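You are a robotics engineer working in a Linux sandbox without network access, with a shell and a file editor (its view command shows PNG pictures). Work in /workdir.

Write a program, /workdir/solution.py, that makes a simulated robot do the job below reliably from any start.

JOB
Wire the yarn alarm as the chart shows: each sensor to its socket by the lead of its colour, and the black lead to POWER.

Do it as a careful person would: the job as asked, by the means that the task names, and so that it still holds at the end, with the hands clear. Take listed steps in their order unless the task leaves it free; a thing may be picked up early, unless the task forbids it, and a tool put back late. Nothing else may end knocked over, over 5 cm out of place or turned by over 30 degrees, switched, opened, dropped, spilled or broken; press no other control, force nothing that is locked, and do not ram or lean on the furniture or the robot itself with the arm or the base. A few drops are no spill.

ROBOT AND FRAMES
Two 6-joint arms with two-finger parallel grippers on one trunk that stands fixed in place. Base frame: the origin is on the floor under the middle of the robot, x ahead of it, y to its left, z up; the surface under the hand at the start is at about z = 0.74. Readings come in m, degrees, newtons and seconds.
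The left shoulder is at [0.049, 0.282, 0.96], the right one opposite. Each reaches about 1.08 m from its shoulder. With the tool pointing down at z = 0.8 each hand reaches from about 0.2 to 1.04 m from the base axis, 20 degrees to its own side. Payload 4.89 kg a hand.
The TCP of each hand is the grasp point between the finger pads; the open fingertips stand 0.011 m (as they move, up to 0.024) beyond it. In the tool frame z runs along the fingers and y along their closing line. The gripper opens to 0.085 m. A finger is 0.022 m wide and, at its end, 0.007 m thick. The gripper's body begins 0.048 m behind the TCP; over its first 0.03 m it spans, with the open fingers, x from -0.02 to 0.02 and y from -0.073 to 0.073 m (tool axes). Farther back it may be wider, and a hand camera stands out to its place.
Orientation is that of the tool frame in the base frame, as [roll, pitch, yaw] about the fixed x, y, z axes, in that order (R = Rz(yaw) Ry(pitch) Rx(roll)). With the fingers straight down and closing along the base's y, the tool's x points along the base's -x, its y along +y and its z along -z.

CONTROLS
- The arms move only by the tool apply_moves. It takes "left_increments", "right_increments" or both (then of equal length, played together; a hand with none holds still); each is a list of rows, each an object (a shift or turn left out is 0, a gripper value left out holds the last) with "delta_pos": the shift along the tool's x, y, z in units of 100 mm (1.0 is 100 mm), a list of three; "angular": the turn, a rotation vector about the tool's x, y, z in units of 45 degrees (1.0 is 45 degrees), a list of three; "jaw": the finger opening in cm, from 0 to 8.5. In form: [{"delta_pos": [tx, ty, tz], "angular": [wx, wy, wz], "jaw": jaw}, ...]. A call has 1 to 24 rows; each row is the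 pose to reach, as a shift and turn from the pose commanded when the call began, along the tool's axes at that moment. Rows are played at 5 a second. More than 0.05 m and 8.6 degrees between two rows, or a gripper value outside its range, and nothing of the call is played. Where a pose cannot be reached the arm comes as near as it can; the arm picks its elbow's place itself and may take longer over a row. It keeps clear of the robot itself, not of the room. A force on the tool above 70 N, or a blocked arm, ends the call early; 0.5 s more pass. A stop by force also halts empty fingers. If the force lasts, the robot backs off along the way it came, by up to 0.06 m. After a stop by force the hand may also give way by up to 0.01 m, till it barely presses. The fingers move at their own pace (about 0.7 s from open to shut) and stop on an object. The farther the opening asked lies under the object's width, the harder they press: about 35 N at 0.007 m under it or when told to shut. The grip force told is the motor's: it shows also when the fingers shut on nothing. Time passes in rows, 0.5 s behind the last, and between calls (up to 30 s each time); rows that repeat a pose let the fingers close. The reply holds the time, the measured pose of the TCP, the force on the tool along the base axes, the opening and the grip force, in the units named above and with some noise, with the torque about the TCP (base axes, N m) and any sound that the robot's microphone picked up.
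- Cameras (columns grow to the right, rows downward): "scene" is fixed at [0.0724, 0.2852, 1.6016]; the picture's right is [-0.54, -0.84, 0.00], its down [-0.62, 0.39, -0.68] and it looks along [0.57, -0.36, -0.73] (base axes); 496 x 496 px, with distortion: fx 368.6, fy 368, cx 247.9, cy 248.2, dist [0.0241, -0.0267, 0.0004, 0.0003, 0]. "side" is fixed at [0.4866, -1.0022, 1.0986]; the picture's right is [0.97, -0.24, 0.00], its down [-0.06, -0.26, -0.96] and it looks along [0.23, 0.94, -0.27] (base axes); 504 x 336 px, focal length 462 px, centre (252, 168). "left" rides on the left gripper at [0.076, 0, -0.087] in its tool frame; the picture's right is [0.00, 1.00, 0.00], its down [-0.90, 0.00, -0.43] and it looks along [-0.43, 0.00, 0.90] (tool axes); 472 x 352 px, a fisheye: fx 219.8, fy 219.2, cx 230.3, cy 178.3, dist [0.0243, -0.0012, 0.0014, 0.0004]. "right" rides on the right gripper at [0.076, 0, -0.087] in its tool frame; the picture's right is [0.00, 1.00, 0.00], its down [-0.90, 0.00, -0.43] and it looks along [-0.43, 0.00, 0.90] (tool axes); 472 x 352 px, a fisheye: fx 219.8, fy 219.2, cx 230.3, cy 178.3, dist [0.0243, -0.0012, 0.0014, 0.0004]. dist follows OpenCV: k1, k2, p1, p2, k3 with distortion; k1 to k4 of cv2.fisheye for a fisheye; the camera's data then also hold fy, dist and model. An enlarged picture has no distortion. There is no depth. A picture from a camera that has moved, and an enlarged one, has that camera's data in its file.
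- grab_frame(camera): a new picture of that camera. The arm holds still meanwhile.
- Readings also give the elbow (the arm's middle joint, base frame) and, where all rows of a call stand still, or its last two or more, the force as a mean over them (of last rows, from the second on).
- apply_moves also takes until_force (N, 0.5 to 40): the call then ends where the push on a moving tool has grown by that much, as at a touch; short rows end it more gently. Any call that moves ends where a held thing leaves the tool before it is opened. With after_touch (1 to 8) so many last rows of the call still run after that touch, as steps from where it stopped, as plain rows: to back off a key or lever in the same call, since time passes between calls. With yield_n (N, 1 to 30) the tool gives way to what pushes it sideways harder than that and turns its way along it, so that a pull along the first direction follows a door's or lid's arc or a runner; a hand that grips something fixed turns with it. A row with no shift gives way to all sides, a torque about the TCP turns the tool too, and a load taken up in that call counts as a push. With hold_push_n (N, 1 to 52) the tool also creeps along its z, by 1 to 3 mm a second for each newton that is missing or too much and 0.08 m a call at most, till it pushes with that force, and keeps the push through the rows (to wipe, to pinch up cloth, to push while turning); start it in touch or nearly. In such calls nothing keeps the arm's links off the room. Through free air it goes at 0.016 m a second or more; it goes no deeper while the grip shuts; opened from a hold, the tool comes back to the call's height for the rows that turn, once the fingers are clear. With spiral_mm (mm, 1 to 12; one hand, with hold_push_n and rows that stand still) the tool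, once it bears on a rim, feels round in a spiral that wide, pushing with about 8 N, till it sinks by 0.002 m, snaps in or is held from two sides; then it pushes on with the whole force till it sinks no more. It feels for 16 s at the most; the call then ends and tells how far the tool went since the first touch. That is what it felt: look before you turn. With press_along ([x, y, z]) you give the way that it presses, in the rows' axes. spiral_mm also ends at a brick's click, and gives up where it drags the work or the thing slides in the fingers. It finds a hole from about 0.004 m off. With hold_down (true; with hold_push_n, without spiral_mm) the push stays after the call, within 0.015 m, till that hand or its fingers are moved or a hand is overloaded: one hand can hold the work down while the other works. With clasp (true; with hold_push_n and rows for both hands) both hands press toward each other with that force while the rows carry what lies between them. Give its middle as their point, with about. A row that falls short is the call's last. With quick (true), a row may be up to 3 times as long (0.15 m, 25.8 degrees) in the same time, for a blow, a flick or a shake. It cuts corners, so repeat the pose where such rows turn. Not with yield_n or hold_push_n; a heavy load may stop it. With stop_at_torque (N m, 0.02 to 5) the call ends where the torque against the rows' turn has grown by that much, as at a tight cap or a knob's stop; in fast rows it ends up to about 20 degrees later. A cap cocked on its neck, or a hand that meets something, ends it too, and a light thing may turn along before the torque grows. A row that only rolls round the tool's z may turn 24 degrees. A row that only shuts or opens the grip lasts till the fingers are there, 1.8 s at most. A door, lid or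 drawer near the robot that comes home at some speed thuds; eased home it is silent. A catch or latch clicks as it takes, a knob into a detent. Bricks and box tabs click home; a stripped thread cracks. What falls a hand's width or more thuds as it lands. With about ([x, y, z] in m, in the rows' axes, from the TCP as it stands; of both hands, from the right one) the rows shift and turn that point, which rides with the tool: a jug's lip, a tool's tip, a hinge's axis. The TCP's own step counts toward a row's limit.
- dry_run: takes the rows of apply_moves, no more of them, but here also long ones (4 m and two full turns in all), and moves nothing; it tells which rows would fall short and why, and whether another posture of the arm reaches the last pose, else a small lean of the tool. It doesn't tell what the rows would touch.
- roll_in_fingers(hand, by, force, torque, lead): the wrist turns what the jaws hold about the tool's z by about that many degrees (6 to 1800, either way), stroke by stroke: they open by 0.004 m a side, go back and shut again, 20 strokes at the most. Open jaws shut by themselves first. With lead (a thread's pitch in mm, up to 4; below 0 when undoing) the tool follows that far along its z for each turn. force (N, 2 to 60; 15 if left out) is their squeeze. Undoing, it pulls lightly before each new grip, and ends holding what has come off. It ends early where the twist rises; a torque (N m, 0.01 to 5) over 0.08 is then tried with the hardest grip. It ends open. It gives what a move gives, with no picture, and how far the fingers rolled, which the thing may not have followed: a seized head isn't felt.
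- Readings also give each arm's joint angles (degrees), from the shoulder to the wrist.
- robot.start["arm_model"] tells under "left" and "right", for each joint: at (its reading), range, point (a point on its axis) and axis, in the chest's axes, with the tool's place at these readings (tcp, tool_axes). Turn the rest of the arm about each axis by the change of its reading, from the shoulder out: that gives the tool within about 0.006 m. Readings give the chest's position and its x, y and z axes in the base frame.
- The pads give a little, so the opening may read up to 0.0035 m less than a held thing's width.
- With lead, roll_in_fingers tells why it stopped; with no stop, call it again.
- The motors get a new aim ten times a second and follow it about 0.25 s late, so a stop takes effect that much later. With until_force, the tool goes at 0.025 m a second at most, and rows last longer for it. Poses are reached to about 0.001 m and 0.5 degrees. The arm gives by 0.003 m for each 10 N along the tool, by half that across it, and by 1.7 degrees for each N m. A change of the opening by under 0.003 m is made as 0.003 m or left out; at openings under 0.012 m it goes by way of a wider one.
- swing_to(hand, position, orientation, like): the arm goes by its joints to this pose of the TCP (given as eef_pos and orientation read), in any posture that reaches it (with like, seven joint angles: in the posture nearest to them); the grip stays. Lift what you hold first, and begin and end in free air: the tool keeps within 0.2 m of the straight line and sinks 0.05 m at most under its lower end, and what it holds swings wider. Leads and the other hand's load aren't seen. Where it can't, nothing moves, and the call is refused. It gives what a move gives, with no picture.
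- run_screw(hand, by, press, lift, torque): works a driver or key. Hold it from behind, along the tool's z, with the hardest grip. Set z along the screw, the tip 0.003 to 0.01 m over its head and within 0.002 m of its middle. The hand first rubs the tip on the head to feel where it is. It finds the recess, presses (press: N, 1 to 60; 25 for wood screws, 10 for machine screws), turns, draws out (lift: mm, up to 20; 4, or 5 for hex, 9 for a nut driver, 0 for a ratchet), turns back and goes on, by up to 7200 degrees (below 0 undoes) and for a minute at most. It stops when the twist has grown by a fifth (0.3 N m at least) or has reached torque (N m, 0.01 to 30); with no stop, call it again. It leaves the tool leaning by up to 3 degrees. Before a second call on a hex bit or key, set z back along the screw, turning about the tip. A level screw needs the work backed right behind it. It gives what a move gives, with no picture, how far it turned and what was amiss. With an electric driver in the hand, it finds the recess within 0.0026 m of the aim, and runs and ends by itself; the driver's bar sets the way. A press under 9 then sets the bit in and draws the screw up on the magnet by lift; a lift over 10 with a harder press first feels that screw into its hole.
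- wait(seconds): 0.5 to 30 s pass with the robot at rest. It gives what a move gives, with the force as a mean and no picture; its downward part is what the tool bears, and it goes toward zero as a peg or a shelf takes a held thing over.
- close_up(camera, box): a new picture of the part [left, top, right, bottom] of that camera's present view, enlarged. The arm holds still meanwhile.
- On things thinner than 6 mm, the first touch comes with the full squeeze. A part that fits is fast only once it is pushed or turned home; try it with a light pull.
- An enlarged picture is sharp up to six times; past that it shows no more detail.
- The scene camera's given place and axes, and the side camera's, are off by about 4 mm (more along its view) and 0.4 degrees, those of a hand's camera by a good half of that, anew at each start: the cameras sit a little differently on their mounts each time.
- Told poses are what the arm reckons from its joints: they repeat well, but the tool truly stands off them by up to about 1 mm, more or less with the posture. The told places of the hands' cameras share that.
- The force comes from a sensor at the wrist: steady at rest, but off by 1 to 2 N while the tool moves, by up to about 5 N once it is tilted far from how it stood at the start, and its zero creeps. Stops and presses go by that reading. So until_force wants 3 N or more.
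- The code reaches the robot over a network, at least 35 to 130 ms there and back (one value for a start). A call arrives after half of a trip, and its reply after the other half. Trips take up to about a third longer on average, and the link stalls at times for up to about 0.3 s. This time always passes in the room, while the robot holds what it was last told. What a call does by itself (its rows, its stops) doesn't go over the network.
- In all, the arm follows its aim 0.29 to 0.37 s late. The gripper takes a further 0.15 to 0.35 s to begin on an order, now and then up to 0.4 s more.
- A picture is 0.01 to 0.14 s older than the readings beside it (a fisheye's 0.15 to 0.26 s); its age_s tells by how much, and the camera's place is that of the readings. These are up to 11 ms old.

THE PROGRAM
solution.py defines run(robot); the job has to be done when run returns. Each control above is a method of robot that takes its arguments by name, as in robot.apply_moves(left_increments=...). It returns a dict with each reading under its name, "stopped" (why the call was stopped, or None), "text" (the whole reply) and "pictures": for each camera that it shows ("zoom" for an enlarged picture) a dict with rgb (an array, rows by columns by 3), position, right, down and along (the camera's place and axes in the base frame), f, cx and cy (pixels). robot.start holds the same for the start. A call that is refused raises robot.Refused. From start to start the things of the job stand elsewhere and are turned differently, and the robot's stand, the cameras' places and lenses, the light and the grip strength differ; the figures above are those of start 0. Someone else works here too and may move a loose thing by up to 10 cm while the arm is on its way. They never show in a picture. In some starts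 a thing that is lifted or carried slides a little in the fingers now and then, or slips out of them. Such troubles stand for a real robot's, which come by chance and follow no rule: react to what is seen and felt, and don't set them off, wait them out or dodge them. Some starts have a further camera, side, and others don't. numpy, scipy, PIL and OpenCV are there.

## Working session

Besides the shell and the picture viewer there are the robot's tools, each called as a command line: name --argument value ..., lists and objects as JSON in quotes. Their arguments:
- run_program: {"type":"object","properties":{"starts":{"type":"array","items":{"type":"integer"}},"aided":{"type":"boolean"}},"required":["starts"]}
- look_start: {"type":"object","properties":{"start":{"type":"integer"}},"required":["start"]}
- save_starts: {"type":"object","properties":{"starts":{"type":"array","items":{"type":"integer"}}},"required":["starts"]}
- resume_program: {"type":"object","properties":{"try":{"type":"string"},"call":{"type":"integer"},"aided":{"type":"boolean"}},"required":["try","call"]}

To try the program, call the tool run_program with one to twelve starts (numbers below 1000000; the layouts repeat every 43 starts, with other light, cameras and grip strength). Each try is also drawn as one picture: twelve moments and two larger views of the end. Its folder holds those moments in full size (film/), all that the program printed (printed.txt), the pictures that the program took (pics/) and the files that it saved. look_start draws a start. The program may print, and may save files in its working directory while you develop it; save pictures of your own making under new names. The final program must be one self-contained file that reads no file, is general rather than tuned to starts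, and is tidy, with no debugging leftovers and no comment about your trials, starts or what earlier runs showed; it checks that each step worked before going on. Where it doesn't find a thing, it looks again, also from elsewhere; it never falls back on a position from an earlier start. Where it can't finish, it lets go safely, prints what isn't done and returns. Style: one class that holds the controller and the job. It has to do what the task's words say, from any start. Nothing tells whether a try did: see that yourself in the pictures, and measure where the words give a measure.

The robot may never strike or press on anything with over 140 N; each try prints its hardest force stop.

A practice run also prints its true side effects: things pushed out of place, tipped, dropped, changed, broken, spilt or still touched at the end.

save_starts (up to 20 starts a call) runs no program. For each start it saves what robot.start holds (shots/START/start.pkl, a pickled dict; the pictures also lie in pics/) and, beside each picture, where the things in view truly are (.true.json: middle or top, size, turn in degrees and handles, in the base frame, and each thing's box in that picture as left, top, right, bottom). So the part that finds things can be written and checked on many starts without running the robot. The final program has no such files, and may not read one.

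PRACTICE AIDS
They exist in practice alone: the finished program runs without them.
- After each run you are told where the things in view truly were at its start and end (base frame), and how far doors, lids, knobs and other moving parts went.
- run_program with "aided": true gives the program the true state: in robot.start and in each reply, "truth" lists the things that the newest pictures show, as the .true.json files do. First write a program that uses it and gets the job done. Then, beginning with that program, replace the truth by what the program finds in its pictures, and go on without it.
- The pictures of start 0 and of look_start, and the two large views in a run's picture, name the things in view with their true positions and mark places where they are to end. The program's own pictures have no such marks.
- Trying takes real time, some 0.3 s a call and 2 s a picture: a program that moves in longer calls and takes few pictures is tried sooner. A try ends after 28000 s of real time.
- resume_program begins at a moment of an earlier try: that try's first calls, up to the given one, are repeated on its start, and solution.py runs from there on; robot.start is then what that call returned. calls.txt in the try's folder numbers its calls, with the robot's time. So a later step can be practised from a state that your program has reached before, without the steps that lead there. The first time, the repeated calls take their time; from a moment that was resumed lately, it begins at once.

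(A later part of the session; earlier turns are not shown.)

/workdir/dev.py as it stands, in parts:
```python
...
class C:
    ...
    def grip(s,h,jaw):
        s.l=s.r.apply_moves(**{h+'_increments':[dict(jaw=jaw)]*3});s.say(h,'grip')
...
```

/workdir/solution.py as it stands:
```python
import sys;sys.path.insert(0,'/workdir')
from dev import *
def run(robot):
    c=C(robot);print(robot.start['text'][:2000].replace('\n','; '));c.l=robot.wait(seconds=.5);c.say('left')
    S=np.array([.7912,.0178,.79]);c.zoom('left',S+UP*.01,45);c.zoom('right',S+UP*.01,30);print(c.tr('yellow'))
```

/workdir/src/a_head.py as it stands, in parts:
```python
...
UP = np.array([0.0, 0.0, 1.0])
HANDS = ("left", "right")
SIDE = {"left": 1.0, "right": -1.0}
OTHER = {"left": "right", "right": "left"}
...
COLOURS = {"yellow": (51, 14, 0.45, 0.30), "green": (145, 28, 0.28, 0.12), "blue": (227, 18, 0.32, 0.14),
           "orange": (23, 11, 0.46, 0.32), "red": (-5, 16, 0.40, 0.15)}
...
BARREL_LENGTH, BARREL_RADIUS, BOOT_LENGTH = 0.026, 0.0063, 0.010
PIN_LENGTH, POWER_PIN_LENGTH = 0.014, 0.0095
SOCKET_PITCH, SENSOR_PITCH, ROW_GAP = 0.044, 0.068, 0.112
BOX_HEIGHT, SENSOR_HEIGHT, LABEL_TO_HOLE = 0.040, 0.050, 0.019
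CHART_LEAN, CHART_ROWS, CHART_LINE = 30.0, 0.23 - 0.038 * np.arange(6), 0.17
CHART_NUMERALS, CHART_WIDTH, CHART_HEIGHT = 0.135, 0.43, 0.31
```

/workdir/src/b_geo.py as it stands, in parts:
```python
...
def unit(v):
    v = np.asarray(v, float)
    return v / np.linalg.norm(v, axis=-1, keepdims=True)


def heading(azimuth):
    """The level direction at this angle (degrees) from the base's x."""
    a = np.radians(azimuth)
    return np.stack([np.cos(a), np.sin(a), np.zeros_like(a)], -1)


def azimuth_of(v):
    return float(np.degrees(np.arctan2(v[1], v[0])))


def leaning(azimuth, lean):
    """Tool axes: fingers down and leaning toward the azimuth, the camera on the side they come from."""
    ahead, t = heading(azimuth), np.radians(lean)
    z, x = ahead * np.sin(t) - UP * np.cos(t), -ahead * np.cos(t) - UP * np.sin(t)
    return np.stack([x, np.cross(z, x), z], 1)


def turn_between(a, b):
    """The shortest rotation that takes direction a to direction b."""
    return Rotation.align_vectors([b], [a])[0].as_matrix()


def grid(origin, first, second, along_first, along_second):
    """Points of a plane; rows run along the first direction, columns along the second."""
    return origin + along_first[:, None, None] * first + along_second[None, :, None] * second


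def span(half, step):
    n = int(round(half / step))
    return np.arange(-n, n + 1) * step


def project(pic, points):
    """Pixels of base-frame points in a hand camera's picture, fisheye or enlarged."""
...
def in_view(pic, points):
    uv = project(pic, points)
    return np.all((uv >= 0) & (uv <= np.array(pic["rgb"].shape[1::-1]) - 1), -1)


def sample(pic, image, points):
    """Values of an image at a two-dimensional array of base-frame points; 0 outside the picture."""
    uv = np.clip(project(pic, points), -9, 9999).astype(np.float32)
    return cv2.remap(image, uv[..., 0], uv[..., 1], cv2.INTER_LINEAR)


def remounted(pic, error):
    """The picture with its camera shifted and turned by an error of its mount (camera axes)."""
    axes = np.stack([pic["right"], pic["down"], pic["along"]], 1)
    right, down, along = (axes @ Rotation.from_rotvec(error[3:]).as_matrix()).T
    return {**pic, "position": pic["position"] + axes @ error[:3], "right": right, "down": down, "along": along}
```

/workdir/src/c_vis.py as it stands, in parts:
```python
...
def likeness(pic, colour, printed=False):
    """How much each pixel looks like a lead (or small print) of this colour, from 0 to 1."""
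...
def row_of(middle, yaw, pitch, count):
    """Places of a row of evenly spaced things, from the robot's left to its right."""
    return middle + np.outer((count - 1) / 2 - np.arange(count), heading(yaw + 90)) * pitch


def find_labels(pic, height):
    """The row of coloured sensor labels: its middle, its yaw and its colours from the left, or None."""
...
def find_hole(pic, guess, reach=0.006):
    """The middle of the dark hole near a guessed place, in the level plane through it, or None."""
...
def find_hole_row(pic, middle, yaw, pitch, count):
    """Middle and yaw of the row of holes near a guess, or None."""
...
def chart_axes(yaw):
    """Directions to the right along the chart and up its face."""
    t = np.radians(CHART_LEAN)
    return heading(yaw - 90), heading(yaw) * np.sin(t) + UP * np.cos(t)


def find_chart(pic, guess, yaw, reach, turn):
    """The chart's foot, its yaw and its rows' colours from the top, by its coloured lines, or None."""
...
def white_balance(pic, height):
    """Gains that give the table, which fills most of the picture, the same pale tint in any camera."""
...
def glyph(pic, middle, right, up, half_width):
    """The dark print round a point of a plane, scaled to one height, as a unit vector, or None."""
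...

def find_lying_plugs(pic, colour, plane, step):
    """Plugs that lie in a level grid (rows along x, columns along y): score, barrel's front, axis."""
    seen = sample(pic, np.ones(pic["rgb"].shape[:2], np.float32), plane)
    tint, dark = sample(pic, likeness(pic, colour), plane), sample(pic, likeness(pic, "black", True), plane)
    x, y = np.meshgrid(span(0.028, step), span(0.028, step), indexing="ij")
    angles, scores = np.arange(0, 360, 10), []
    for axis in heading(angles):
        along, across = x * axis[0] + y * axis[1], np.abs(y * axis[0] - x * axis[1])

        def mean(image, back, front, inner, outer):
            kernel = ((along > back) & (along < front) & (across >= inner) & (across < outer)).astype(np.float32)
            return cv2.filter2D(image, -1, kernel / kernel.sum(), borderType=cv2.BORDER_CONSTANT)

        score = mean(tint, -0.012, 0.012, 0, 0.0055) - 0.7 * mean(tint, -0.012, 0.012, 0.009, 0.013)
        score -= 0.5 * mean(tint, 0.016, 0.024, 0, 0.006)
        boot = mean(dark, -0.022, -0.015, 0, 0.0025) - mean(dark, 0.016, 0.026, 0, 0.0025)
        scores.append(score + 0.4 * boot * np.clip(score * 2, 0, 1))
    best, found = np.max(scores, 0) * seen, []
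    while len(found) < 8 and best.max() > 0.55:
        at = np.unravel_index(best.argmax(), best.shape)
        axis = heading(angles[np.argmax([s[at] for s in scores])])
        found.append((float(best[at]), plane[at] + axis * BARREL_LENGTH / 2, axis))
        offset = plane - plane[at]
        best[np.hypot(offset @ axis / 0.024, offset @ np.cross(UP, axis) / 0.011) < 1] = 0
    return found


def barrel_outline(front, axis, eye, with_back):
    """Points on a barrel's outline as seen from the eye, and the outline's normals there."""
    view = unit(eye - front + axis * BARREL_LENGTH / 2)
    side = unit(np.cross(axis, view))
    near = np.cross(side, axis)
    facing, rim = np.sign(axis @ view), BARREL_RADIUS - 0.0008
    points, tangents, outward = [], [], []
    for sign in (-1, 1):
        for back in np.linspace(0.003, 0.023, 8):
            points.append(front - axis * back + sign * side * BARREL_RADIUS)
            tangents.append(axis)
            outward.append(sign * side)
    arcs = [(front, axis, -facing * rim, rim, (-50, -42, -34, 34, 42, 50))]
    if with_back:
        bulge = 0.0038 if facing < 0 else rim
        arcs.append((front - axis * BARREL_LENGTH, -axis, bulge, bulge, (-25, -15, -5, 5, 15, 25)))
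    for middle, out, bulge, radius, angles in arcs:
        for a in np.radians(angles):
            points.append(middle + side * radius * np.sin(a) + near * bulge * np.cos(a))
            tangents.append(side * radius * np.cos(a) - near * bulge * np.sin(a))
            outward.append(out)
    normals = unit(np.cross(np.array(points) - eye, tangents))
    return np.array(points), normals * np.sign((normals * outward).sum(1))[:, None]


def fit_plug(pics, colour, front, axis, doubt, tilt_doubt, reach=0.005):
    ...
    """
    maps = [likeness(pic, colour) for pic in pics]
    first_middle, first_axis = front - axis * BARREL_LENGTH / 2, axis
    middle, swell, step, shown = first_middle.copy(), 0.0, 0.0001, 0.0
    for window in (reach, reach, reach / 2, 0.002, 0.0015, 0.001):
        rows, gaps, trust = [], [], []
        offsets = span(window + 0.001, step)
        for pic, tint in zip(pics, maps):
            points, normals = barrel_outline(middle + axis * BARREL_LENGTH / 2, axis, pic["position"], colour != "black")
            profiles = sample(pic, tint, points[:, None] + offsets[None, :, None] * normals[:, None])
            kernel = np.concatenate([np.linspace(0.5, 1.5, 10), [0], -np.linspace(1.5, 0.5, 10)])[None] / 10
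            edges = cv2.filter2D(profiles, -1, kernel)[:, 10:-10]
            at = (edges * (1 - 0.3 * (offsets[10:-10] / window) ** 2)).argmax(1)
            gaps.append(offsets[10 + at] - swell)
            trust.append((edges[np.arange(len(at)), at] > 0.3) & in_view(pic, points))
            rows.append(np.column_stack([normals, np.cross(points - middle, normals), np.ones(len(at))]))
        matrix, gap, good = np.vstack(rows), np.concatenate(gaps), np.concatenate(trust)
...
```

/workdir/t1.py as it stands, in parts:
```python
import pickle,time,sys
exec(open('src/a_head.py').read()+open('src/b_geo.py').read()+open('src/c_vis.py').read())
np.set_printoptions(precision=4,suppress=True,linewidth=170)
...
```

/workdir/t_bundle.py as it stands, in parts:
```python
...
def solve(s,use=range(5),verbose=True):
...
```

View /workdir/v/a.png

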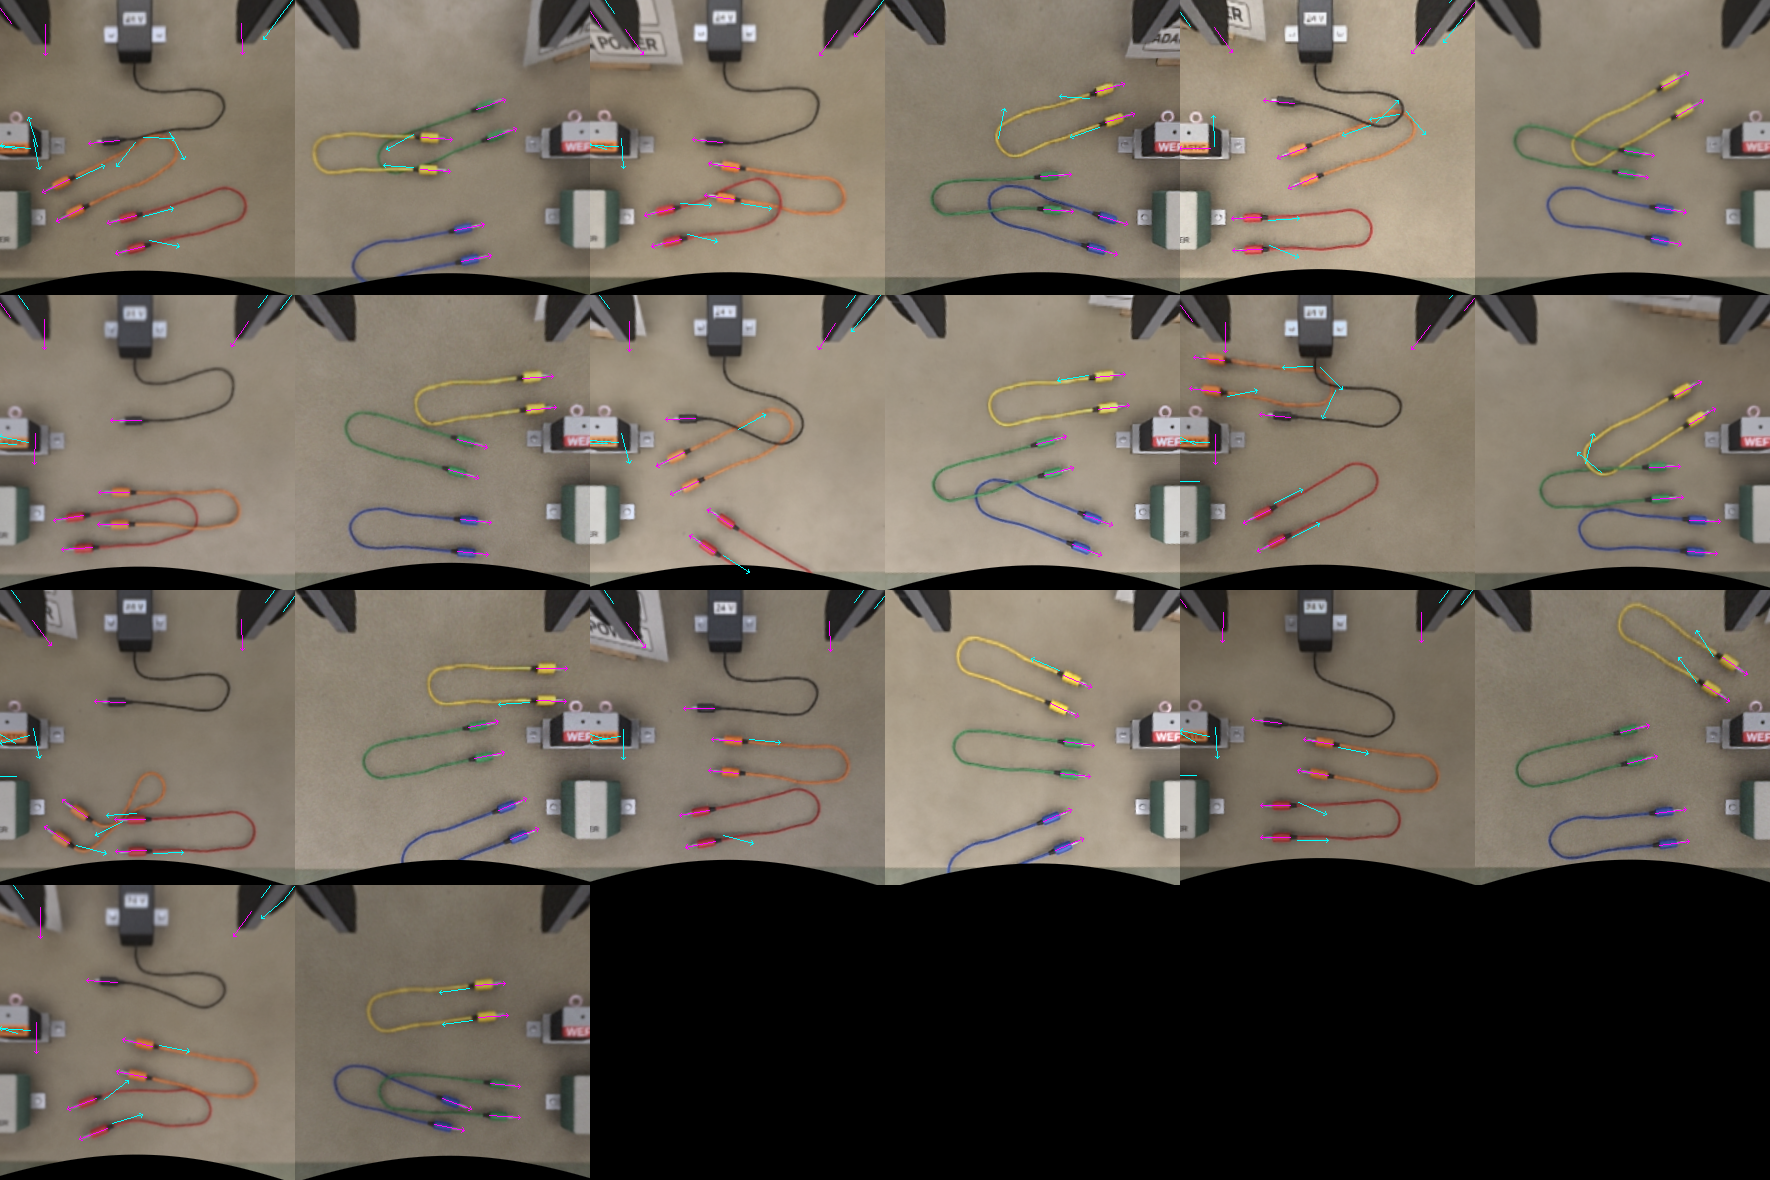

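```bash
cd /workdir && python3 - <<'EOF'
s=open('src/c_vis.py').read()
a=s.index('def find_lying_plugs');b=s.index('def barrel_outline')
s=s[:a]+'''def find_plugs(pic, colour, plane, allowed=1.0, angles=range(0, 360, 10)):
    """Plugs that lie in the plane of a grid, best first: score, barrel's front and axis of each.

    The angles are those of the pin, from the grid's first direction toward its second.
    """
    first, second = plane[1, 0] - plane[0, 0], plane[0, 1] - plane[0, 0]
    step = np.linalg.norm(first)
    tint, dark = sample(pic, likeness(pic, colour), plane), sample(pic, likeness(pic, "black", True), plane)
    x, y = np.meshgrid(span(0.028, step), span(0.028, step), indexing="ij")
    turns, scores = heading(np.array(angles, float)), []
    for c, s, _ in turns:
        along, across = x * c + y * s, np.abs(y * c - x * s)

        def mean(image, back, front, inner, outer):
            kernel = ((along > back) & (along < front) & (across >= inner) & (across < outer)).astype(np.float32)
            return cv2.filter2D(image, -1, kernel / kernel.sum(), borderType=cv2.BORDER_CONSTANT)

        score = mean(tint, -0.012, 0.012, 0, 0.0055) - 0.7 * mean(tint, -0.012, 0.012, 0.009, 0.013)
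        score -= 0.5 * mean(tint, 0.016, 0.024, 0, 0.006)
        boot = mean(dark, -0.022, -0.015, 0, 0.0025) - mean(dark, 0.016, 0.026, 0, 0.0025)
        scores.append(score + 0.4 * boot * np.clip(score * 2, 0, 1))
    best, found = np.max(scores, 0) * allowed * in_view(pic, plane), []
    while len(found) < 4 and best.max() > 0.7:
        at = np.unravel_index(best.argmax(), best.shape)
        c, s, _ = turns[np.argmax([score[at] for score in scores])]
        axis, side = (first * c + second * s) / step, (second * c - first * s) / step
        found.append((float(best[at]), plane[at] + axis * BARREL_LENGTH / 2, axis))
        best[np.hypot((plane - plane[at]) @ axis / 0.024, (plane - plane[at]) @ side / 0.011) < 1] = 0
    return found


'''+s[b:]
s+='''
def calibrate(sightings, rows):
    """Adjust both rows of holes and both cameras' mounts to all sightings of the holes.

    sightings holds hand, picture, hole numbers and pixels for each view; rows holds middle and yaw
    of the sockets and of the sensors. Gives the eleven holes and each hand's mount error.
    """
    def unpack(v):
        holes = np.vstack([row_of(middle + v[4 * k:4 * k + 3] * 0.02, yaw + 5 * v[4 * k + 3], pitch, count)
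                           for k, ((middle, yaw), pitch, count)
                           in enumerate(zip(rows, (SOCKET_PITCH, SENSOR_PITCH), (6, 5)))])
        mounts = v[8:20].reshape(2, 6) * np.repeat([0.002, 0.004], 3)
        return holes + v[20:53].reshape(11, 3) * 0.0001, dict(zip(HANDS, mounts)), v[53:].reshape(-1, 3) * 0.0004

    def misfit(v):
        holes, mounts, shifts = unpack(v)
        errors = [(project(remounted(pic, mounts[hand]), holes[numbers] + shift) - pixels).ravel() / pic["f"] / 0.0005
                  for (hand, pic, numbers, pixels), shift in zip(sightings, shifts)]
        return np.concatenate([*errors, v])

    return unpack(least_squares(misfit, np.zeros(53 + 3 * len(sightings)), loss="soft_l1").x)[:2]

'''
open('src/c_vis.py','w').write(s)
s=open('src/a_head.py').read()
s+='''# The gripper (tool axes) and how it works.
PAD_HALF_WIDTH, PAD_END = 0.011, 0.024
SIGHT = np.array([-0.1, 0.0, 1.0])  # where a hand camera sees past its own fingers
PLUG_LEAN = 35.0  # angle between the fingers and a held plug, so that the camera sees the pin
TABLE_HEIGHT = 0.74
HANG_LENGTH = 0.31  # from the holding hand down to the front of the hanging plug

# Where to try for a hole (m), along the line of sight and across it.
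PECKS = [(0.0025 * along, 0.002 * across) for along, across in (
    (0, 0), (1, 0), (-1, 0), (0, 1), (0, -1), (2, 0), (-2, 0), (1, 1), (1, -1), (-1, 1), (-1, -1), (3, 0), (-3, 0))]

'''
open('src/a_head.py','w').write(s)
EOF
cat > src/d_ctl.py <<'EOF'

# ------------------------------------------------------------------------------------- the program

class YarnAlarmWirer:
    """Controller and job. A step that fails raises RuntimeError, and the job goes on from what it then finds."""

    def __init__(self, robot):
        self.robot, self.now = robot, robot.start
        self.arms = {hand: self.measure_arm(hand) for hand in HANDS}
        self.cameras = {hand: self.camera_in_tool(hand) for hand in HANDS}
        self.mounts = {hand: np.zeros(6) for hand in HANDS}
        self.gains = {}
        self.table = TABLE_HEIGHT
        self.origin, self.yaw, self.chart = None, 0.0, None
        self.holes = {}  # (colour, "sensor" or "socket") -> mouth of the hole
        self.seated = set()  # keys of the holes that hold their plug
        self.held = {}  # hand -> front and axis of its plug, in the tool's axes

    # ------------------------------------------------------------------------------------ arms

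    def pose(self, hand):
        turn = Rotation.from_euler("xyz", self.now[f"{hand}_orientation"], degrees=True)
        return np.array(self.now[f"{hand}_eef_pos"]), turn.as_matrix()

    def force(self, hand):
        return np.array(self.now.get(f"{hand}_mean force", self.now[f"{hand}_wrist_force"]))

    def measure_arm(self, hand):
        model, chest = self.now["arm_model"][hand], np.array(self.now["chest position"])
        points, axes = np.array(model["point"]) + chest, np.array(model["axis"])
        length = sum(np.linalg.norm(np.cross(points[b] - points[a], axes[1])) for a, b in ((1, 3), (3, 4)))
        return {"base": points[0], "length": length, "offset": (points[5] - points[0]) @ axes[1],
                "link": abs((points[6] - points[5]) @ axes[5]),
                "tool": abs((model["tcp"] + chest - points[5]) @ axes[6])}

    def wrist(self, hand, position, fingers):
        """The three wrist joints, from the tool back, and the direction of the link between the first two."""
        arm = self.arms[hand]
        last = position - arm["tool"] * fingers
        out = last - arm["base"]
        across = heading(azimuth_of(out) + 90 - np.degrees(np.arcsin(arm["offset"] / np.hypot(*out[:2]))))
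        link = unit(np.cross(fingers, across))
        middle = last - arm["link"] * link
        return np.array([last, middle, middle - arm["offset"] * across]), link

    def spin(self, hand, position, axes):
        """The last joint's angle (rad) at a pose."""
        link = self.wrist(hand, position, axes[:, 2])[1]
        return np.arctan2(np.cross(axes[:, 0], link) @ axes[:, 2], -link @ axes[:, 0])

    def reaches(self, hand, position, axes):
        arm, first = self.arms[hand], self.wrist(hand, position, axes[:, 2])[0][2]
        stretch = np.linalg.norm(first - arm["base"]) / arm["length"]
        return 0.3 < stretch < 0.975 and abs(self.spin(hand, position, axes)) < np.radians(165)

    def between(self, hand, start, goal, share):
        """A pose on the way from one to another, such that the last joint keeps off its stops."""
        position = start[0] + (goal[0] - start[0]) * share
        fingers = unit(start[1][:, 2] * (1 - share) + goal[1][:, 2] * share)
        spin = self.spin(hand, *start) * (1 - share) + self.spin(hand, *goal) * share
        link = self.wrist(hand, position, fingers)[1]
        x = -link * np.cos(spin) - np.cross(fingers, link) * np.sin(spin)
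        return position, np.stack([x, np.cross(fingers, x), fingers], 1)

    def play(self, rows, **options):
        """Play rows for one hand or both, and make sure that held plugs are still held."""
        self.now = self.robot.apply_moves(**{f"{hand}_increments": r for hand, r in rows.items()}, **options)
        lost = [hand for hand in self.held if self.now[f"{hand}_opening"] < 0.009]
        for hand in lost:
            del self.held[hand]
        if lost:
            raise RuntimeError(f"the plug has left the {lost[0]} hand")

    def move(self, goals, pace=0.045, jaw=None, rest=0, **options):
        """Take the hands smoothly to their poses; false if a force ended the move on the way."""
        starts = {hand: self.pose(hand) for hand in goals}
        count = 1.0
        for hand, goal in goals.items():
            way = [self.between(hand, starts[hand], goal, share)[1] for share in np.linspace(0, 1, 11)]
            turn = 10 * max(Rotation.from_matrix(a.T @ b).magnitude() for a, b in zip(way, way[1:]))
            count = max(count, np.linalg.norm(goal[0] - starts[hand][0]) / pace, np.degrees(turn) / 7.5)
        calls = int(np.ceil(count / 15))
        count = int(np.ceil(1.25 * count / calls))
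        eased = np.cumsum(np.minimum(np.minimum(np.arange(count), np.arange(count)[::-1]) + 0.5, count / 5))
        for call in range(calls):
            rows = {hand: [] for hand in goals}
            for hand, goal in goals.items():
                here, axes = self.pose(hand)
                for share in (call + eased / eased[-1]) / calls:
                    position, turned = self.between(hand, starts[hand], goal, share)
                    row = {"delta_pos": (axes.T @ (position - here) * 10).tolist(),
                           "angular": (Rotation.from_matrix(axes.T @ turned).as_rotvec(degrees=True) / 45).tolist()}
                    rows[hand].append(row if jaw is None or hand in self.held else {**row, "jaw": jaw})
                rows[hand] += rows[hand][-1:] * (rest if call == calls - 1 else 0)
            self.play(rows, **options)
            if self.now["stopped"]:
                return False
        return True

    def go(self, goals, within=0.01, **options):
        """Move through free air and make sure that the hands arrive."""
        for _ in range(3):
            if not self.move(goals, **options):
                self.settle()
                raise RuntimeError("a hand was stopped on its way")
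            miss = max(np.linalg.norm(self.pose(hand)[0] - goal[0]) for hand, goal in goals.items())
            if miss < within:
                return
        if miss > max(within, 0.003):
            raise RuntimeError("a hand does not reach its place")

    def shift(self, hand, by, **options):
        position, axes = self.pose(hand)
        return self.move({hand: (position + by, axes)}, **options)

    def settle(self, seconds=0.6):
        self.play({hand: [{}] * min(int(seconds * 5), 24) for hand in HANDS})

    def open(self, hand, jaw):
        self.held.pop(hand, None)
        self.play({hand: [{"jaw": jaw}] * 4})

    def shut(self, hand, front, axis):
        """Shut the fingers on the plug at this place and make sure that they hold just that."""
        self.play({hand: [{"jaw": 0.0}] * 5})
        if not 0.0105 < self.now[f"{hand}_opening"] < 0.0145:
            self.open(hand, 3.0)
            raise RuntimeError("the fingers did not shut on a plug")
        position, axes = self.pose(hand)
        self.held[hand] = (axes.T @ (front - position) * [1, 0, 1], unit(axes.T @ axis * [1, 0, 1]))

    # ------------------------------------------------------------------------------- clearance

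    def place(self, ahead, left, height=0.0):
        """A point given from the middle of the socket row, at a height over the table."""
        return self.origin + heading(self.yaw) * ahead + heading(self.yaw + 90) * left + UP * height

    def distance(self, points):
        """How far points are from the box, the sensors, the adaptor, the seated plugs and the chart."""
        axes = np.stack([heading(self.yaw), heading(self.yaw + 90), UP], 1)
        blocks = [((-0.004, 0, 0), (0.038, 0.139, BOX_HEIGHT)), ((0, 0, 0), (0.012, 0.16, 0.005)),
                  ((0.115, 0, 0), (0.032, 0.158, SENSOR_HEIGHT)), ((0.107, 0, 0), (0.02, 0.19, 0.006)),
                  ((0.267, -0.3, 0), (0.04, 0.024, 0.032))]
        blocks += [((self.holes[key] - self.origin) @ axes, (0.007, 0.007, 0.04)) for key in self.seated]
        local = (points - self.origin) @ axes
        gaps = [np.abs(local - middle) - half for middle, half in blocks]
        if self.chart:
            right, up = chart_axes(self.chart[1])
            local = (points - self.chart[0]) @ np.stack([right, up, np.cross(up, right)], 1)
            gaps.append(np.abs(local - [0, CHART_HEIGHT / 2, 0.03]) - [CHART_WIDTH / 2, CHART_HEIGHT / 2, 0.04])
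        return np.min([np.linalg.norm(np.maximum(gap, 0), axis=-1) for gap in gaps], 0)

    def clearance(self, hand, position, axes, jaw):
        """The least gap between the hand at a pose and the things on the table."""
        half = jaw / 200
        balls = [(0.076, 0, -0.087, 0.027), (0, 0, -0.1, 0.042), (0, 0, -0.14, 0.042), (0, 0, -0.19, 0.048)]
        for side in (-1, 1):
            balls += [(x, side * (half + y), z, r) for x in (-0.007, 0.007)
                      for y, z, r in ((0.004, 0.02, 0.004), (0.007, 0.0, 0.007))]
            balls += [(0, side * (half + 0.018), -0.03, 0.018), (0, side * (half + 0.022), -0.065, 0.02)]
        balls = np.array(balls)
        middles = np.vstack([position + balls[:, :3] @ axes.T, self.wrist(hand, position, axes[:, 2])[0]])
        return (self.distance(middles) - np.append(balls[:, 3], [0.07] * 3)).min()

    def travel(self, goals, height=0.16, **options):
        """Move by way of a safe height over the table."""
        def raised(position, axes):
            return np.append(position[:2], max(position[2], self.table + height)), axes

        for way in ({hand: raised(*self.pose(hand)) for hand in goals}, {h: raised(*g) for h, g in goals.items()}):
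            ends = [(way[hand][0], self.pose(hand)[0], goals[hand][0]) for hand in goals]
            if all(max(np.linalg.norm(e[0] - e[k]) for e in ends) > 0.01 for k in (1, 2)):
                self.go(way, pace=options.get("pace", 0.045))
        self.go(goals, **options)

    # --------------------------------------------------------------------------------- cameras

    def camera_in_tool(self, hand):
        pic, (position, axes) = self.now["pictures"][hand], self.pose(hand)
        return {**pic, "position": axes.T @ (pic["position"] - position),
                **{key: axes.T @ pic[key] for key in ("right", "down", "along")}}

    def look(self, hand, points=None):
        """A corrected picture from a hand's camera, enlarged round the points if some are given."""
        if points is None:
            pic = self.robot.grab_frame(camera=hand)["pictures"][hand]
        else:
            (position, axes), camera = self.pose(hand), self.cameras[hand]
            pixels, size = project(camera, (np.array(points) - position) @ axes), camera["rgb"].shape[1::-1]
            half = np.clip(np.ptp(pixels, axis=0).max() / 2 + 8, 40, min(size) / 2 - 2)
            middle = np.clip((pixels.min(0) + pixels.max(0)) / 2, half + 1, np.array(size) - half - 1)
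            box = [int(v) for v in (*(middle - half), *(middle + half))]
            pic = self.robot.close_up(camera=hand, box=box)["pictures"]["zoom"]
        pic = {**pic, **{key: np.array(pic[key], float) for key in ("position", "right", "down", "along")}}
        if hand not in self.gains:
            self.gains[hand] = white_balance(pic, self.table)
        return remounted({**pic, "rgb": pic["rgb"] * self.gains[hand]}, self.mounts[hand])

    def look_at_plug(self, hand, front, axis):
        return self.look(hand, [front + axis * 0.02, front - axis * 0.045])

    def past_fingers(self, hand, points):
        """Which points the hand's open fingers leave in sight."""
        position, axes = self.pose(hand)
        x, _, z = np.moveaxis((points - position) @ axes - self.cameras[hand]["position"], -1, 0)
        return x > -0.6 * z

    def viewpoint(self, hand, target, distance, lean=0.0, azimuth=0.0):
        """A pose from which the camera sees the target, leaning from the arm's side as far as the reach needs."""
        outward = azimuth_of(target - self.arms[hand]["base"])
        for extra in range(0, 41, 5):
            axes = Rotation.from_rotvec(heading(outward - 90) * np.radians(extra)).as_matrix() @ leaning(azimuth, lean)
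            position = target - axes @ (unit(SIGHT) * distance + self.cameras[hand]["position"])
            if self.reaches(hand, position, axes):
                break
        return position, axes

    def home(self, hand):
        """The pose from which a hand overlooks its own side of the table."""
        return self.viewpoint(hand, self.place(0.07, SIDE[hand] * 0.32), 0.35)

    # ---------------------------------------------------------------------------------- survey

    def survey(self):
        """Find the holes, true up the cameras on them, and read from the chart which lead goes where."""
        self.go({hand: (np.array([0.5, SIDE[hand] * 0.45, self.table + 0.3]), leaning(0, 0)) for hand in HANDS}, jaw=8.5)
        sensor_colours = self.find_rig()
        holes, numerals = self.measure_holes()
        for colour, hole in zip(sensor_colours, holes[6:]):
            self.holes[colour, "sensor"] = hole
        for colour, number in self.read_chart(numerals).items():
            self.holes[colour, "socket"] = holes[number]

    def find_rig(self):
        """Find the sensors and the chart roughly; gives the sensors' colours from the left."""
        for x, y, height in ((0.6, -0.02, 0.29), (0.52, -0.15, 0.36), (0.66, 0.1, 0.34)):
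            self.go({"right": (np.array([x, y, self.table + height]), leaning(0, 40))}, within=0.03, rest=3)
            labels = find_labels(self.look("right"), self.table + SENSOR_HEIGHT)
            if labels:
                middle, self.yaw, colours = labels
                self.origin = middle + heading(self.yaw) * (LABEL_TO_HOLE - ROW_GAP) - UP * SENSOR_HEIGHT
                pic = self.look("right", [self.place(0.3, side * 0.28, 0.15) for side in (-1, 1)])
                self.chart = find_chart(pic, self.place(0.27, 0), self.yaw, 0.2, 36)
                if self.chart:
                    return colours
        raise RuntimeError("the sensors or the chart were not found")

    def measure_holes(self):
        """Look at the holes from several sides with both hands; gives the holes and the box's numerals."""
        rows, sightings, nearest = None, [], None
        for hand in ("right", "left"):
            for distance, lean, azimuth in ((0.33, 0, 0), (0.22, 0, 0), (0.25, 0, 45), (0.25, 0, -45), (0.22, 25, -20)):
                view = self.viewpoint(hand, self.place(0.05, 0, 0.045), distance, lean, azimuth * SIDE[hand])
                self.go({hand: view}, within=0.03, rest=4)
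                if hand not in self.gains:
                    self.look(hand)
                pic = self.look(hand, [self.place(x, y, 0.045) for x in (-0.04, 0.125) for y in (-0.15, 0.15)])
                if rows is None or None in rows:
                    rows = [find_hole_row(pic, self.place(0, 0, BOX_HEIGHT), self.yaw, SOCKET_PITCH, 6),
                            find_hole_row(pic, self.place(ROW_GAP, 0, SENSOR_HEIGHT), self.yaw, SENSOR_PITCH, 5)]
                    if None in rows:
                        continue
                guesses = np.vstack([row_of(*rows[0], SOCKET_PITCH, 6), row_of(*rows[1], SENSOR_PITCH, 5)])
                found = {k: find_hole(pic, guess, 0.009) for k, guess in enumerate(guesses)}
                found = {k: hole for k, hole in found.items() if hole is not None}
                if len(found) >= 4:
                    sightings.append((hand, pic, list(found), project(pic, list(found.values()))))
            self.go({hand: self.home(hand)})
        if any(sum(s[0] == hand for s in sightings) < 2 for hand in HANDS):
            raise RuntimeError("the holes were not found")
        holes, self.mounts = calibrate(sightings, rows)
        self.origin = holes[:6].mean(0) - UP * BOX_HEIGHT
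        self.table, self.yaw = self.origin[2], azimuth_of(holes[0] - holes[5]) - 90
        ahead, right = heading(self.yaw), heading(self.yaw - 90)
        numerals = [[glyph(remounted(pic, self.mounts[hand]), hole - ahead * 0.025, right, ahead, 0.018)
                     for hand, pic, _, _ in sightings] for hole in holes[:6]]
        return holes, [[shape for shape in shapes if shape is not None] for shapes in numerals]

    def read_chart(self, numerals):
        """Each colour's socket, counted from the left. The socket without a numeral is POWER."""
        for hand, distance, lean in (("right", 0.36, 45), ("left", 0.36, 45), ("right", 0.44, 35), ("left", 0.3, 50)):
            foot, yaw, _ = self.chart
            right, up = chart_axes(yaw)
            view = self.viewpoint(hand, foot + right * 0.05 + up * 0.135, distance, lean, yaw)
            self.go({hand: view}, within=0.05, rest=3)
            pic = self.look(hand, [foot + right * u + up * w for u in (-0.09, 0.17) for w in (0.02, 0.25)])
            self.go({hand: self.home(hand)})
            self.chart = find_chart(pic, foot, yaw, 0.06, 9) or self.chart
            foot, yaw, colours = self.chart
            right, up = chart_axes(yaw)
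            printed = {colour: glyph(pic, foot + up * height + right * CHART_NUMERALS, right, up, 0.018)
                       for colour, height in zip(colours, CHART_ROWS) if colour != "black"}
            match = np.array([[max([0.0] + [a @ b for b in shapes if a is not None]) for shapes in numerals]
                              for a in printed.values()])
            lines, sockets = linear_sum_assignment(-match)
            if match[lines, sockets].min() > 0.88:
                return {**dict(zip(printed, sockets)), "black": (set(range(6)) - set(sockets)).pop()}
        raise RuntimeError("the chart could not be read")

EOF
cat > src/e_job.py <<'EOF'
    # ------------------------------------------------------------------------------ picking up

    def lookouts(self):
        """Poses from which to search the table: each hand's home first, then other places."""
        yield {hand: self.home(hand) for hand in HANDS}
        for ahead, aside in ((0.2, 0.36), (-0.03, 0.3), (0.08, 0.5)):
            yield {hand: self.viewpoint(hand, self.place(ahead, SIDE[hand] * aside), 0.38) for hand in HANDS}
        for hand in HANDS:
            yield {OTHER[hand]: self.home(OTHER[hand]),
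                   hand: self.viewpoint(hand, self.place(0.07, SIDE[hand] * 0.06), 0.35)}

    def lying_plugs(self, hand, colour):
        """The loose plugs of a colour that a hand sees: front, axis and whether a cable runs beside each."""
        pic = self.look(hand)
        middle = np.append(pic["position"][:2], self.table + BARREL_RADIUS) + heading(0) * 0.06
        plane = grid(middle, heading(0), heading(90), span(0.26, 0.0015), span(0.26, 0.0015))
        allowed = self.past_fingers(hand, plane) & (self.distance(plane) > 0.002)
        plugs = []
        for _, front, axis in find_plugs(pic, colour, plane, allowed):
            near = self.look_at_plug(hand, front, axis)
            front, axis, shown = fit_plug([near], colour, front, axis, [0.005, 0.005, 0.001], [0.03, 0.03, 0.2])
            if shown > 0.75:
                beside = grid(front, -axis, np.cross(UP, axis), np.arange(0.008, 0.03, 0.001), span(0.02, 0.001))
                cables = sample(near, np.max([likeness(near, c) for c in (*COLOURS, "black")], 0), beside)
                plugs.append((front, axis, np.delete(cables, range(12, 29), 1).sum() > 12))
            if len(plugs) == (1 if colour == "black" else 2):
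                break
        return plugs

    def grasp(self, front, axis, lean, crowded):
        """The pose that takes a lying plug with one corner of the pads just over the table or over a cable."""
        axes = leaning(azimuth_of(axis) + 180, -lean) if lean >= 0 else leaning(azimuth_of(axis), 0)
        behind = 0.018 if lean > 30 else 0.024 if lean >= 0 else 0.002
        corner = front - axis * behind - UP * (0.0025 if crowded else 0.0053)
        return corner - axes @ [-PAD_HALF_WIDTH, 0, PAD_END], axes

    def choose_grasp(self, plugs, failed):
        """The best hand, plug and lean. A slanting grasp is fit for plugging in; a steep one needs a second grip."""
        choices = []
        for front, axis, crowded in plugs:
            for hand in HANDS:
                for lean, cost in ((90 - PLUG_LEAN, 0), (49, 0.5), (25, 3), (0, 3.2), (-1, 3.4)):
                    position, axes = self.grasp(front, axis, lean, crowded)
                    if not all(self.reaches(hand, position + UP * up, axes) for up in (0, 0.08)):
                        continue
                    gap = min(self.clearance(hand, position + UP * up, axes, jaw) for up, jaw in
                              ((0, 2.4), (0.02, 2.4), (0.05, 6), (0.1, 6), (0.16, 6)))
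                    aside = SIDE[hand] * (position - self.origin)[1]
                    cost += 3 * crowded + 2 * (gap < 0.008) + 20 * max(-aside, 0) - min(gap, 0.03) * 20
                    cost += 2 * sum(np.linalg.norm(front - place) < 0.01 and lean == old for place, old in failed)
                    if gap > 0.002 and aside > -0.12 and SIDE[hand] * axes[1, 2] < 0.3:
                        choices.append((cost, len(choices), hand, front, axis, lean, crowded))
        return min(choices)[2:] if choices else None

    def pick_up(self, colour, failed):
        """Find a loose plug of this colour and lift it a little."""
        for views in self.lookouts():
            self.travel(views, within=0.03, jaw=8.5, rest=3)
            plugs = []
            for hand in sorted(views, key=lambda h: h != self.seen_by.get(colour)):
                plugs = plugs or self.lying_plugs(hand, colour)
            choice = self.choose_grasp(plugs, failed)
            if choice:
                break
        else:
            raise LookupError(f"no {colour} plug was found within reach")
        hand, front, axis, lean, crowded = choice
        failed.append((front, lean))
        self.travel({OTHER[hand]: self.home(OTHER[hand])}, within=0.03)
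        position, axes = self.grasp(front, axis, lean, crowded)
        aside = max((axes[:, 1] * 0.035, axes[:, 1] * -0.035),
                    key=lambda v: self.clearance(hand, position + UP * 0.08 + v, axes, 7))
        pics = []
        for offset, jaw in ((UP * 0.08 + aside, 7.0), (UP * 0.05, 4.0)):
            self.travel({hand: (position + offset, axes)}, height=0.16 * (not pics), jaw=jaw, rest=4)
            pics.append(self.look_at_plug(hand, front, axis))
        front, axis, shown = fit_plug(pics, colour, front, axis, 0.004, 0.15)
        if shown < 0.6:
            raise RuntimeError(f"the {colour} plug is no longer where it was seen")
        position, axes = self.grasp(front, axis, lean, crowded)
        self.go({hand: (position + UP * 0.02, axes)}, within=0.0007, jaw=2.4, rest=3)
        if not self.move({hand: (position, axes)}, pace=0.003, until_force=4):
            self.shift(hand, UP * 0.002)
        self.shut(hand, front, axis)
        self.shift(hand, UP * 0.04, pace=0.01, rest=3)
        self.check_grip(hand, colour)
        failed.pop()

    def check_grip(self, hand, colour):
        """Measure how the plug now sits in the fingers."""
        (position, axes), (front, axis) = self.pose(hand), self.held[hand]
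        front, axis = position + axes @ front, axes @ axis
        pic = self.look_at_plug(hand, front, axis)
        front, axis, shown = fit_plug([pic], colour, front, axis, 0.001, 0.04, reach=0.003)
        if shown > 0.6:
            self.held[hand] = (axes.T @ (front - position), axes.T @ axis)

    def grips_well(self, hand):
        """Whether the grip will do for pushing the plug home."""
        front, axis = self.held[hand]
        x, _, z = (front - np.outer(np.arange(0, BARREL_LENGTH, 0.0005), axis)).T
        bite = 0.0005 * np.sum((np.abs(x) < PAD_HALF_WIDTH) & (z < PAD_END))
        free = (front - [PAD_HALF_WIDTH, 0, PAD_END]) @ axis
        return bite > 0.008 and free > 0.002 and 20 < np.degrees(np.arctan2(axis[0], axis[2])) < 46

    # --------------------------------------------------------------------------- the other end

    def upright_grasp(self, front, axis, azimuth):
        """The pose that takes a plug which points down, fit for pushing it home."""
        axes = turn_between(-UP, axis) @ leaning(azimuth, PLUG_LEAN)
        return front - axis * 0.009 - axes @ [0.005, 0, PAD_END], axes

    def hanging_place(self, holder):
        """Where the free plug is to hang, over the table and in reach, and the azimuth of the hand that takes it."""
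        taker, azimuth = OTHER[holder], SIDE[holder] * 45
        for aside in np.arange(0.26, 0, -0.02):
            front = self.place(0.03, SIDE[holder] * aside, 0.15)
            if self.reaches(taker, *self.upright_grasp(front + heading(azimuth) * 0.04, -UP, azimuth)):
                break
        return front, azimuth

    def hang(self, holder):
        """Raise one plug till the other hangs free; a second hand that holds that one lets it go."""
        taker, (place, azimuth) = OTHER[holder], self.hanging_place(holder)
        top = (place + UP * HANG_LENGTH - heading(90) * SIDE[holder] * 0.06, leaning(SIDE[holder] * 90, PLUG_LEAN - 90))
        position, axes = self.upright_grasp(place, -UP, azimuth)
        if taker in self.held:
            self.abreast()
            self.go({holder: top, taker: (position - heading(azimuth) * 0.08 + UP * 0.06, axes)}, pace=0.03)
            self.open(taker, 8.5)
        else:
            here, turned = self.pose(holder)
            self.go({holder: (np.append(here[:2] * 0.7 + top[0][:2] * 0.3, self.table + 0.33), turned)}, within=0.05, pace=0.02)
            self.go({holder: top}, pace=0.015)
        return place, azimuth

    def take_other_end(self, holder, colour):
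        """Let the lead hang from the holder and take its free plug with the other hand."""
        hand, (front, azimuth) = OTHER[holder], self.hang(holder)
        position, axes = self.upright_grasp(front, -UP, azimuth)
        ahead, left, pics, rays = heading(azimuth), heading(azimuth + 90), [], []
        for aside in (-0.03, 0.03):
            self.travel({hand: (position - ahead * 0.11 + left * aside + UP * 0.04, axes)}, jaw=8.5, rest=4)
            self.settle(0.6 if pics else 4.8)
            pics.append(self.look(hand, [front + left * u + UP * w for u in (-0.06, 0.06) for w in (-0.05, 0.1)]))
            found = find_plugs(pics[-1], colour, grid(front, -UP, left, span(0.12, 0.001), span(0.08, 0.001)),
                               angles=range(-40, 41, 10))
            if not found:
                raise RuntimeError(f"the other {colour} plug does not hang free")
            rays.append(unit(found[0][1] - pics[-1]["position"]))
        across = [np.eye(3) - np.outer(ray, ray) for ray in rays]
        front = np.linalg.solve(sum(across), sum(m @ pic["position"] for m, pic in zip(across, pics)))
        front, axis, shown = fit_plug(pics, colour, front, found[0][2], 0.01, 0.2)
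        if shown < 0.6:
            raise RuntimeError(f"the hanging {colour} plug could not be measured")
        position, axes = self.upright_grasp(front, axis, azimuth)
        pics = []
        for offset in (left * 0.025 - ahead * 0.05, np.zeros(3)):
            self.go({hand: (position + offset, axes)}, pace=0.015, jaw=7.0, rest=4)
            pics.append(self.look_at_plug(hand, front, axis))
        front, axis, shown = fit_plug(pics, colour, front, axis, 0.004, 0.1)
        if shown < 0.6:
            raise RuntimeError(f"the hanging {colour} plug does not keep still")
        self.go({hand: self.upright_grasp(front, axis, azimuth)}, within=0.0007, jaw=2.4, rest=3)
        self.shut(hand, front, axis)
        self.check_grip(hand, colour)

    # ----------------------------------------------------------------------------- plugging in

    def over(self, hand, point, azimuth):
        """The pose that holds the hand's plug upright with the front of its barrel at a point."""
        (front, axis), axes = self.held[hand], leaning(azimuth, PLUG_LEAN)
        if self.grips_well(hand):
            axes = turn_between(axes @ axis, -UP) @ axes
        return point - axes @ front, axes

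    def abreast(self):
        """Bring the two hands, which hold one lead, side by side over the box."""
        aside = np.clip(np.mean([self.pose(hand)[0][1] for hand in HANDS]) - self.origin[1], -0.1, 0.1)
        self.go({hand: self.over(hand, self.place(0.02, aside + SIDE[hand] * 0.1, 0.22), -SIDE[hand] * 25)
                 for hand in HANDS}, pace=0.03)

    def approach(self, hand, hole, liked):
        """The azimuth from which a hand best pushes its plug into a hole, with its cost."""
        choices = []
        for azimuth in -SIDE[hand] * np.arange(-20, 61, 10):
            if all(self.reaches(hand, *self.over(hand, hole + UP * up, azimuth)) for up in (0, 0.1)):
                gap = self.clearance(hand, *self.over(hand, hole + UP * 0.003, azimuth), 1.3)
                choices.append((abs(azimuth - liked) / 100 - 50 * min(gap, 0.01), azimuth))
        return min(choices, default=(np.inf, 0.0))

    def plug_in_next(self, colour, keys):
        """Push one held plug into its hole, while a second hand keeps the other end clear."""
        choices = []
        for hand in self.held:
            for key in keys:
                cost, azimuth = self.approach(hand, self.holes[key], -SIDE[hand] * 10)
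                if len(keys) == 2:
                    last = self.holes[keys[1 - keys.index(key)]]
                    cost += self.approach(OTHER[hand], last, 0)[0] + 0.3 * (hand == "left") + 0.5 * (key[1] == "socket")
                choices.append((cost, hand, key, azimuth))
        cost, hand, key, azimuth = min(choices)
        if cost == np.inf:
            raise LookupError(f"the hole for the {colour} plug is out of reach")
        hole, other = self.holes[key], OTHER[hand]
        if other in self.held:
            self.abreast()
        for height in (0.1, 0.03):
            goals = {hand: self.over(hand, hole + UP * height, azimuth)}
            if other in self.held:
                beside = np.append(hole[:2], self.table + 0.2) + heading(self.yaw + 90) * SIDE[other] * 0.19
                goals[other] = self.over(other, beside - heading(self.yaw) * 0.05, -SIDE[other] * 35)
            self.go(goals, pace=0.025, rest=3)
        self.check_grip(hand, colour)
        if not self.grips_well(hand):
            raise RuntimeError(f"the {colour} plug has shifted in the fingers")
        self.push_home(hand, key, azimuth)
        self.seated.add(key)
        self.let_go(hand)
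        self.travel({hand: self.home(hand)}, within=0.03, jaw=8.5)

    def height_over(self, hand, hole):
        position, axes = self.pose(hand)
        return (position + axes @ self.held[hand][0] - hole)[2]

    def push_home(self, hand, key, azimuth):
        """Feel for the hole with light straight pecks, then push till the plug snaps in."""
        hole, pin = self.holes[key], POWER_PIN_LENGTH if key[0] == "black" else PIN_LENGTH
        for along, across in PECKS:
            aim = hole + heading(azimuth) * along + heading(azimuth + 90) * across
            self.go({hand: self.over(hand, aim + UP * (pin + 0.004), azimuth)}, within=0.0004, pace=0.005, rest=3)
            idle = self.force(hand)
            self.shift(hand, -UP * 0.012, pace=0.002, until_force=6)
            if self.height_over(hand, hole) < pin - 0.003:
                break
            self.unload(hand, idle)
            self.shift(hand, UP * 0.004)
        else:
            raise RuntimeError(f"the {key[0]} plug does not find its {key[1]}")
        snapped = False
        for push in (24, 32):
            more = push - (self.force(hand) - idle)[2]
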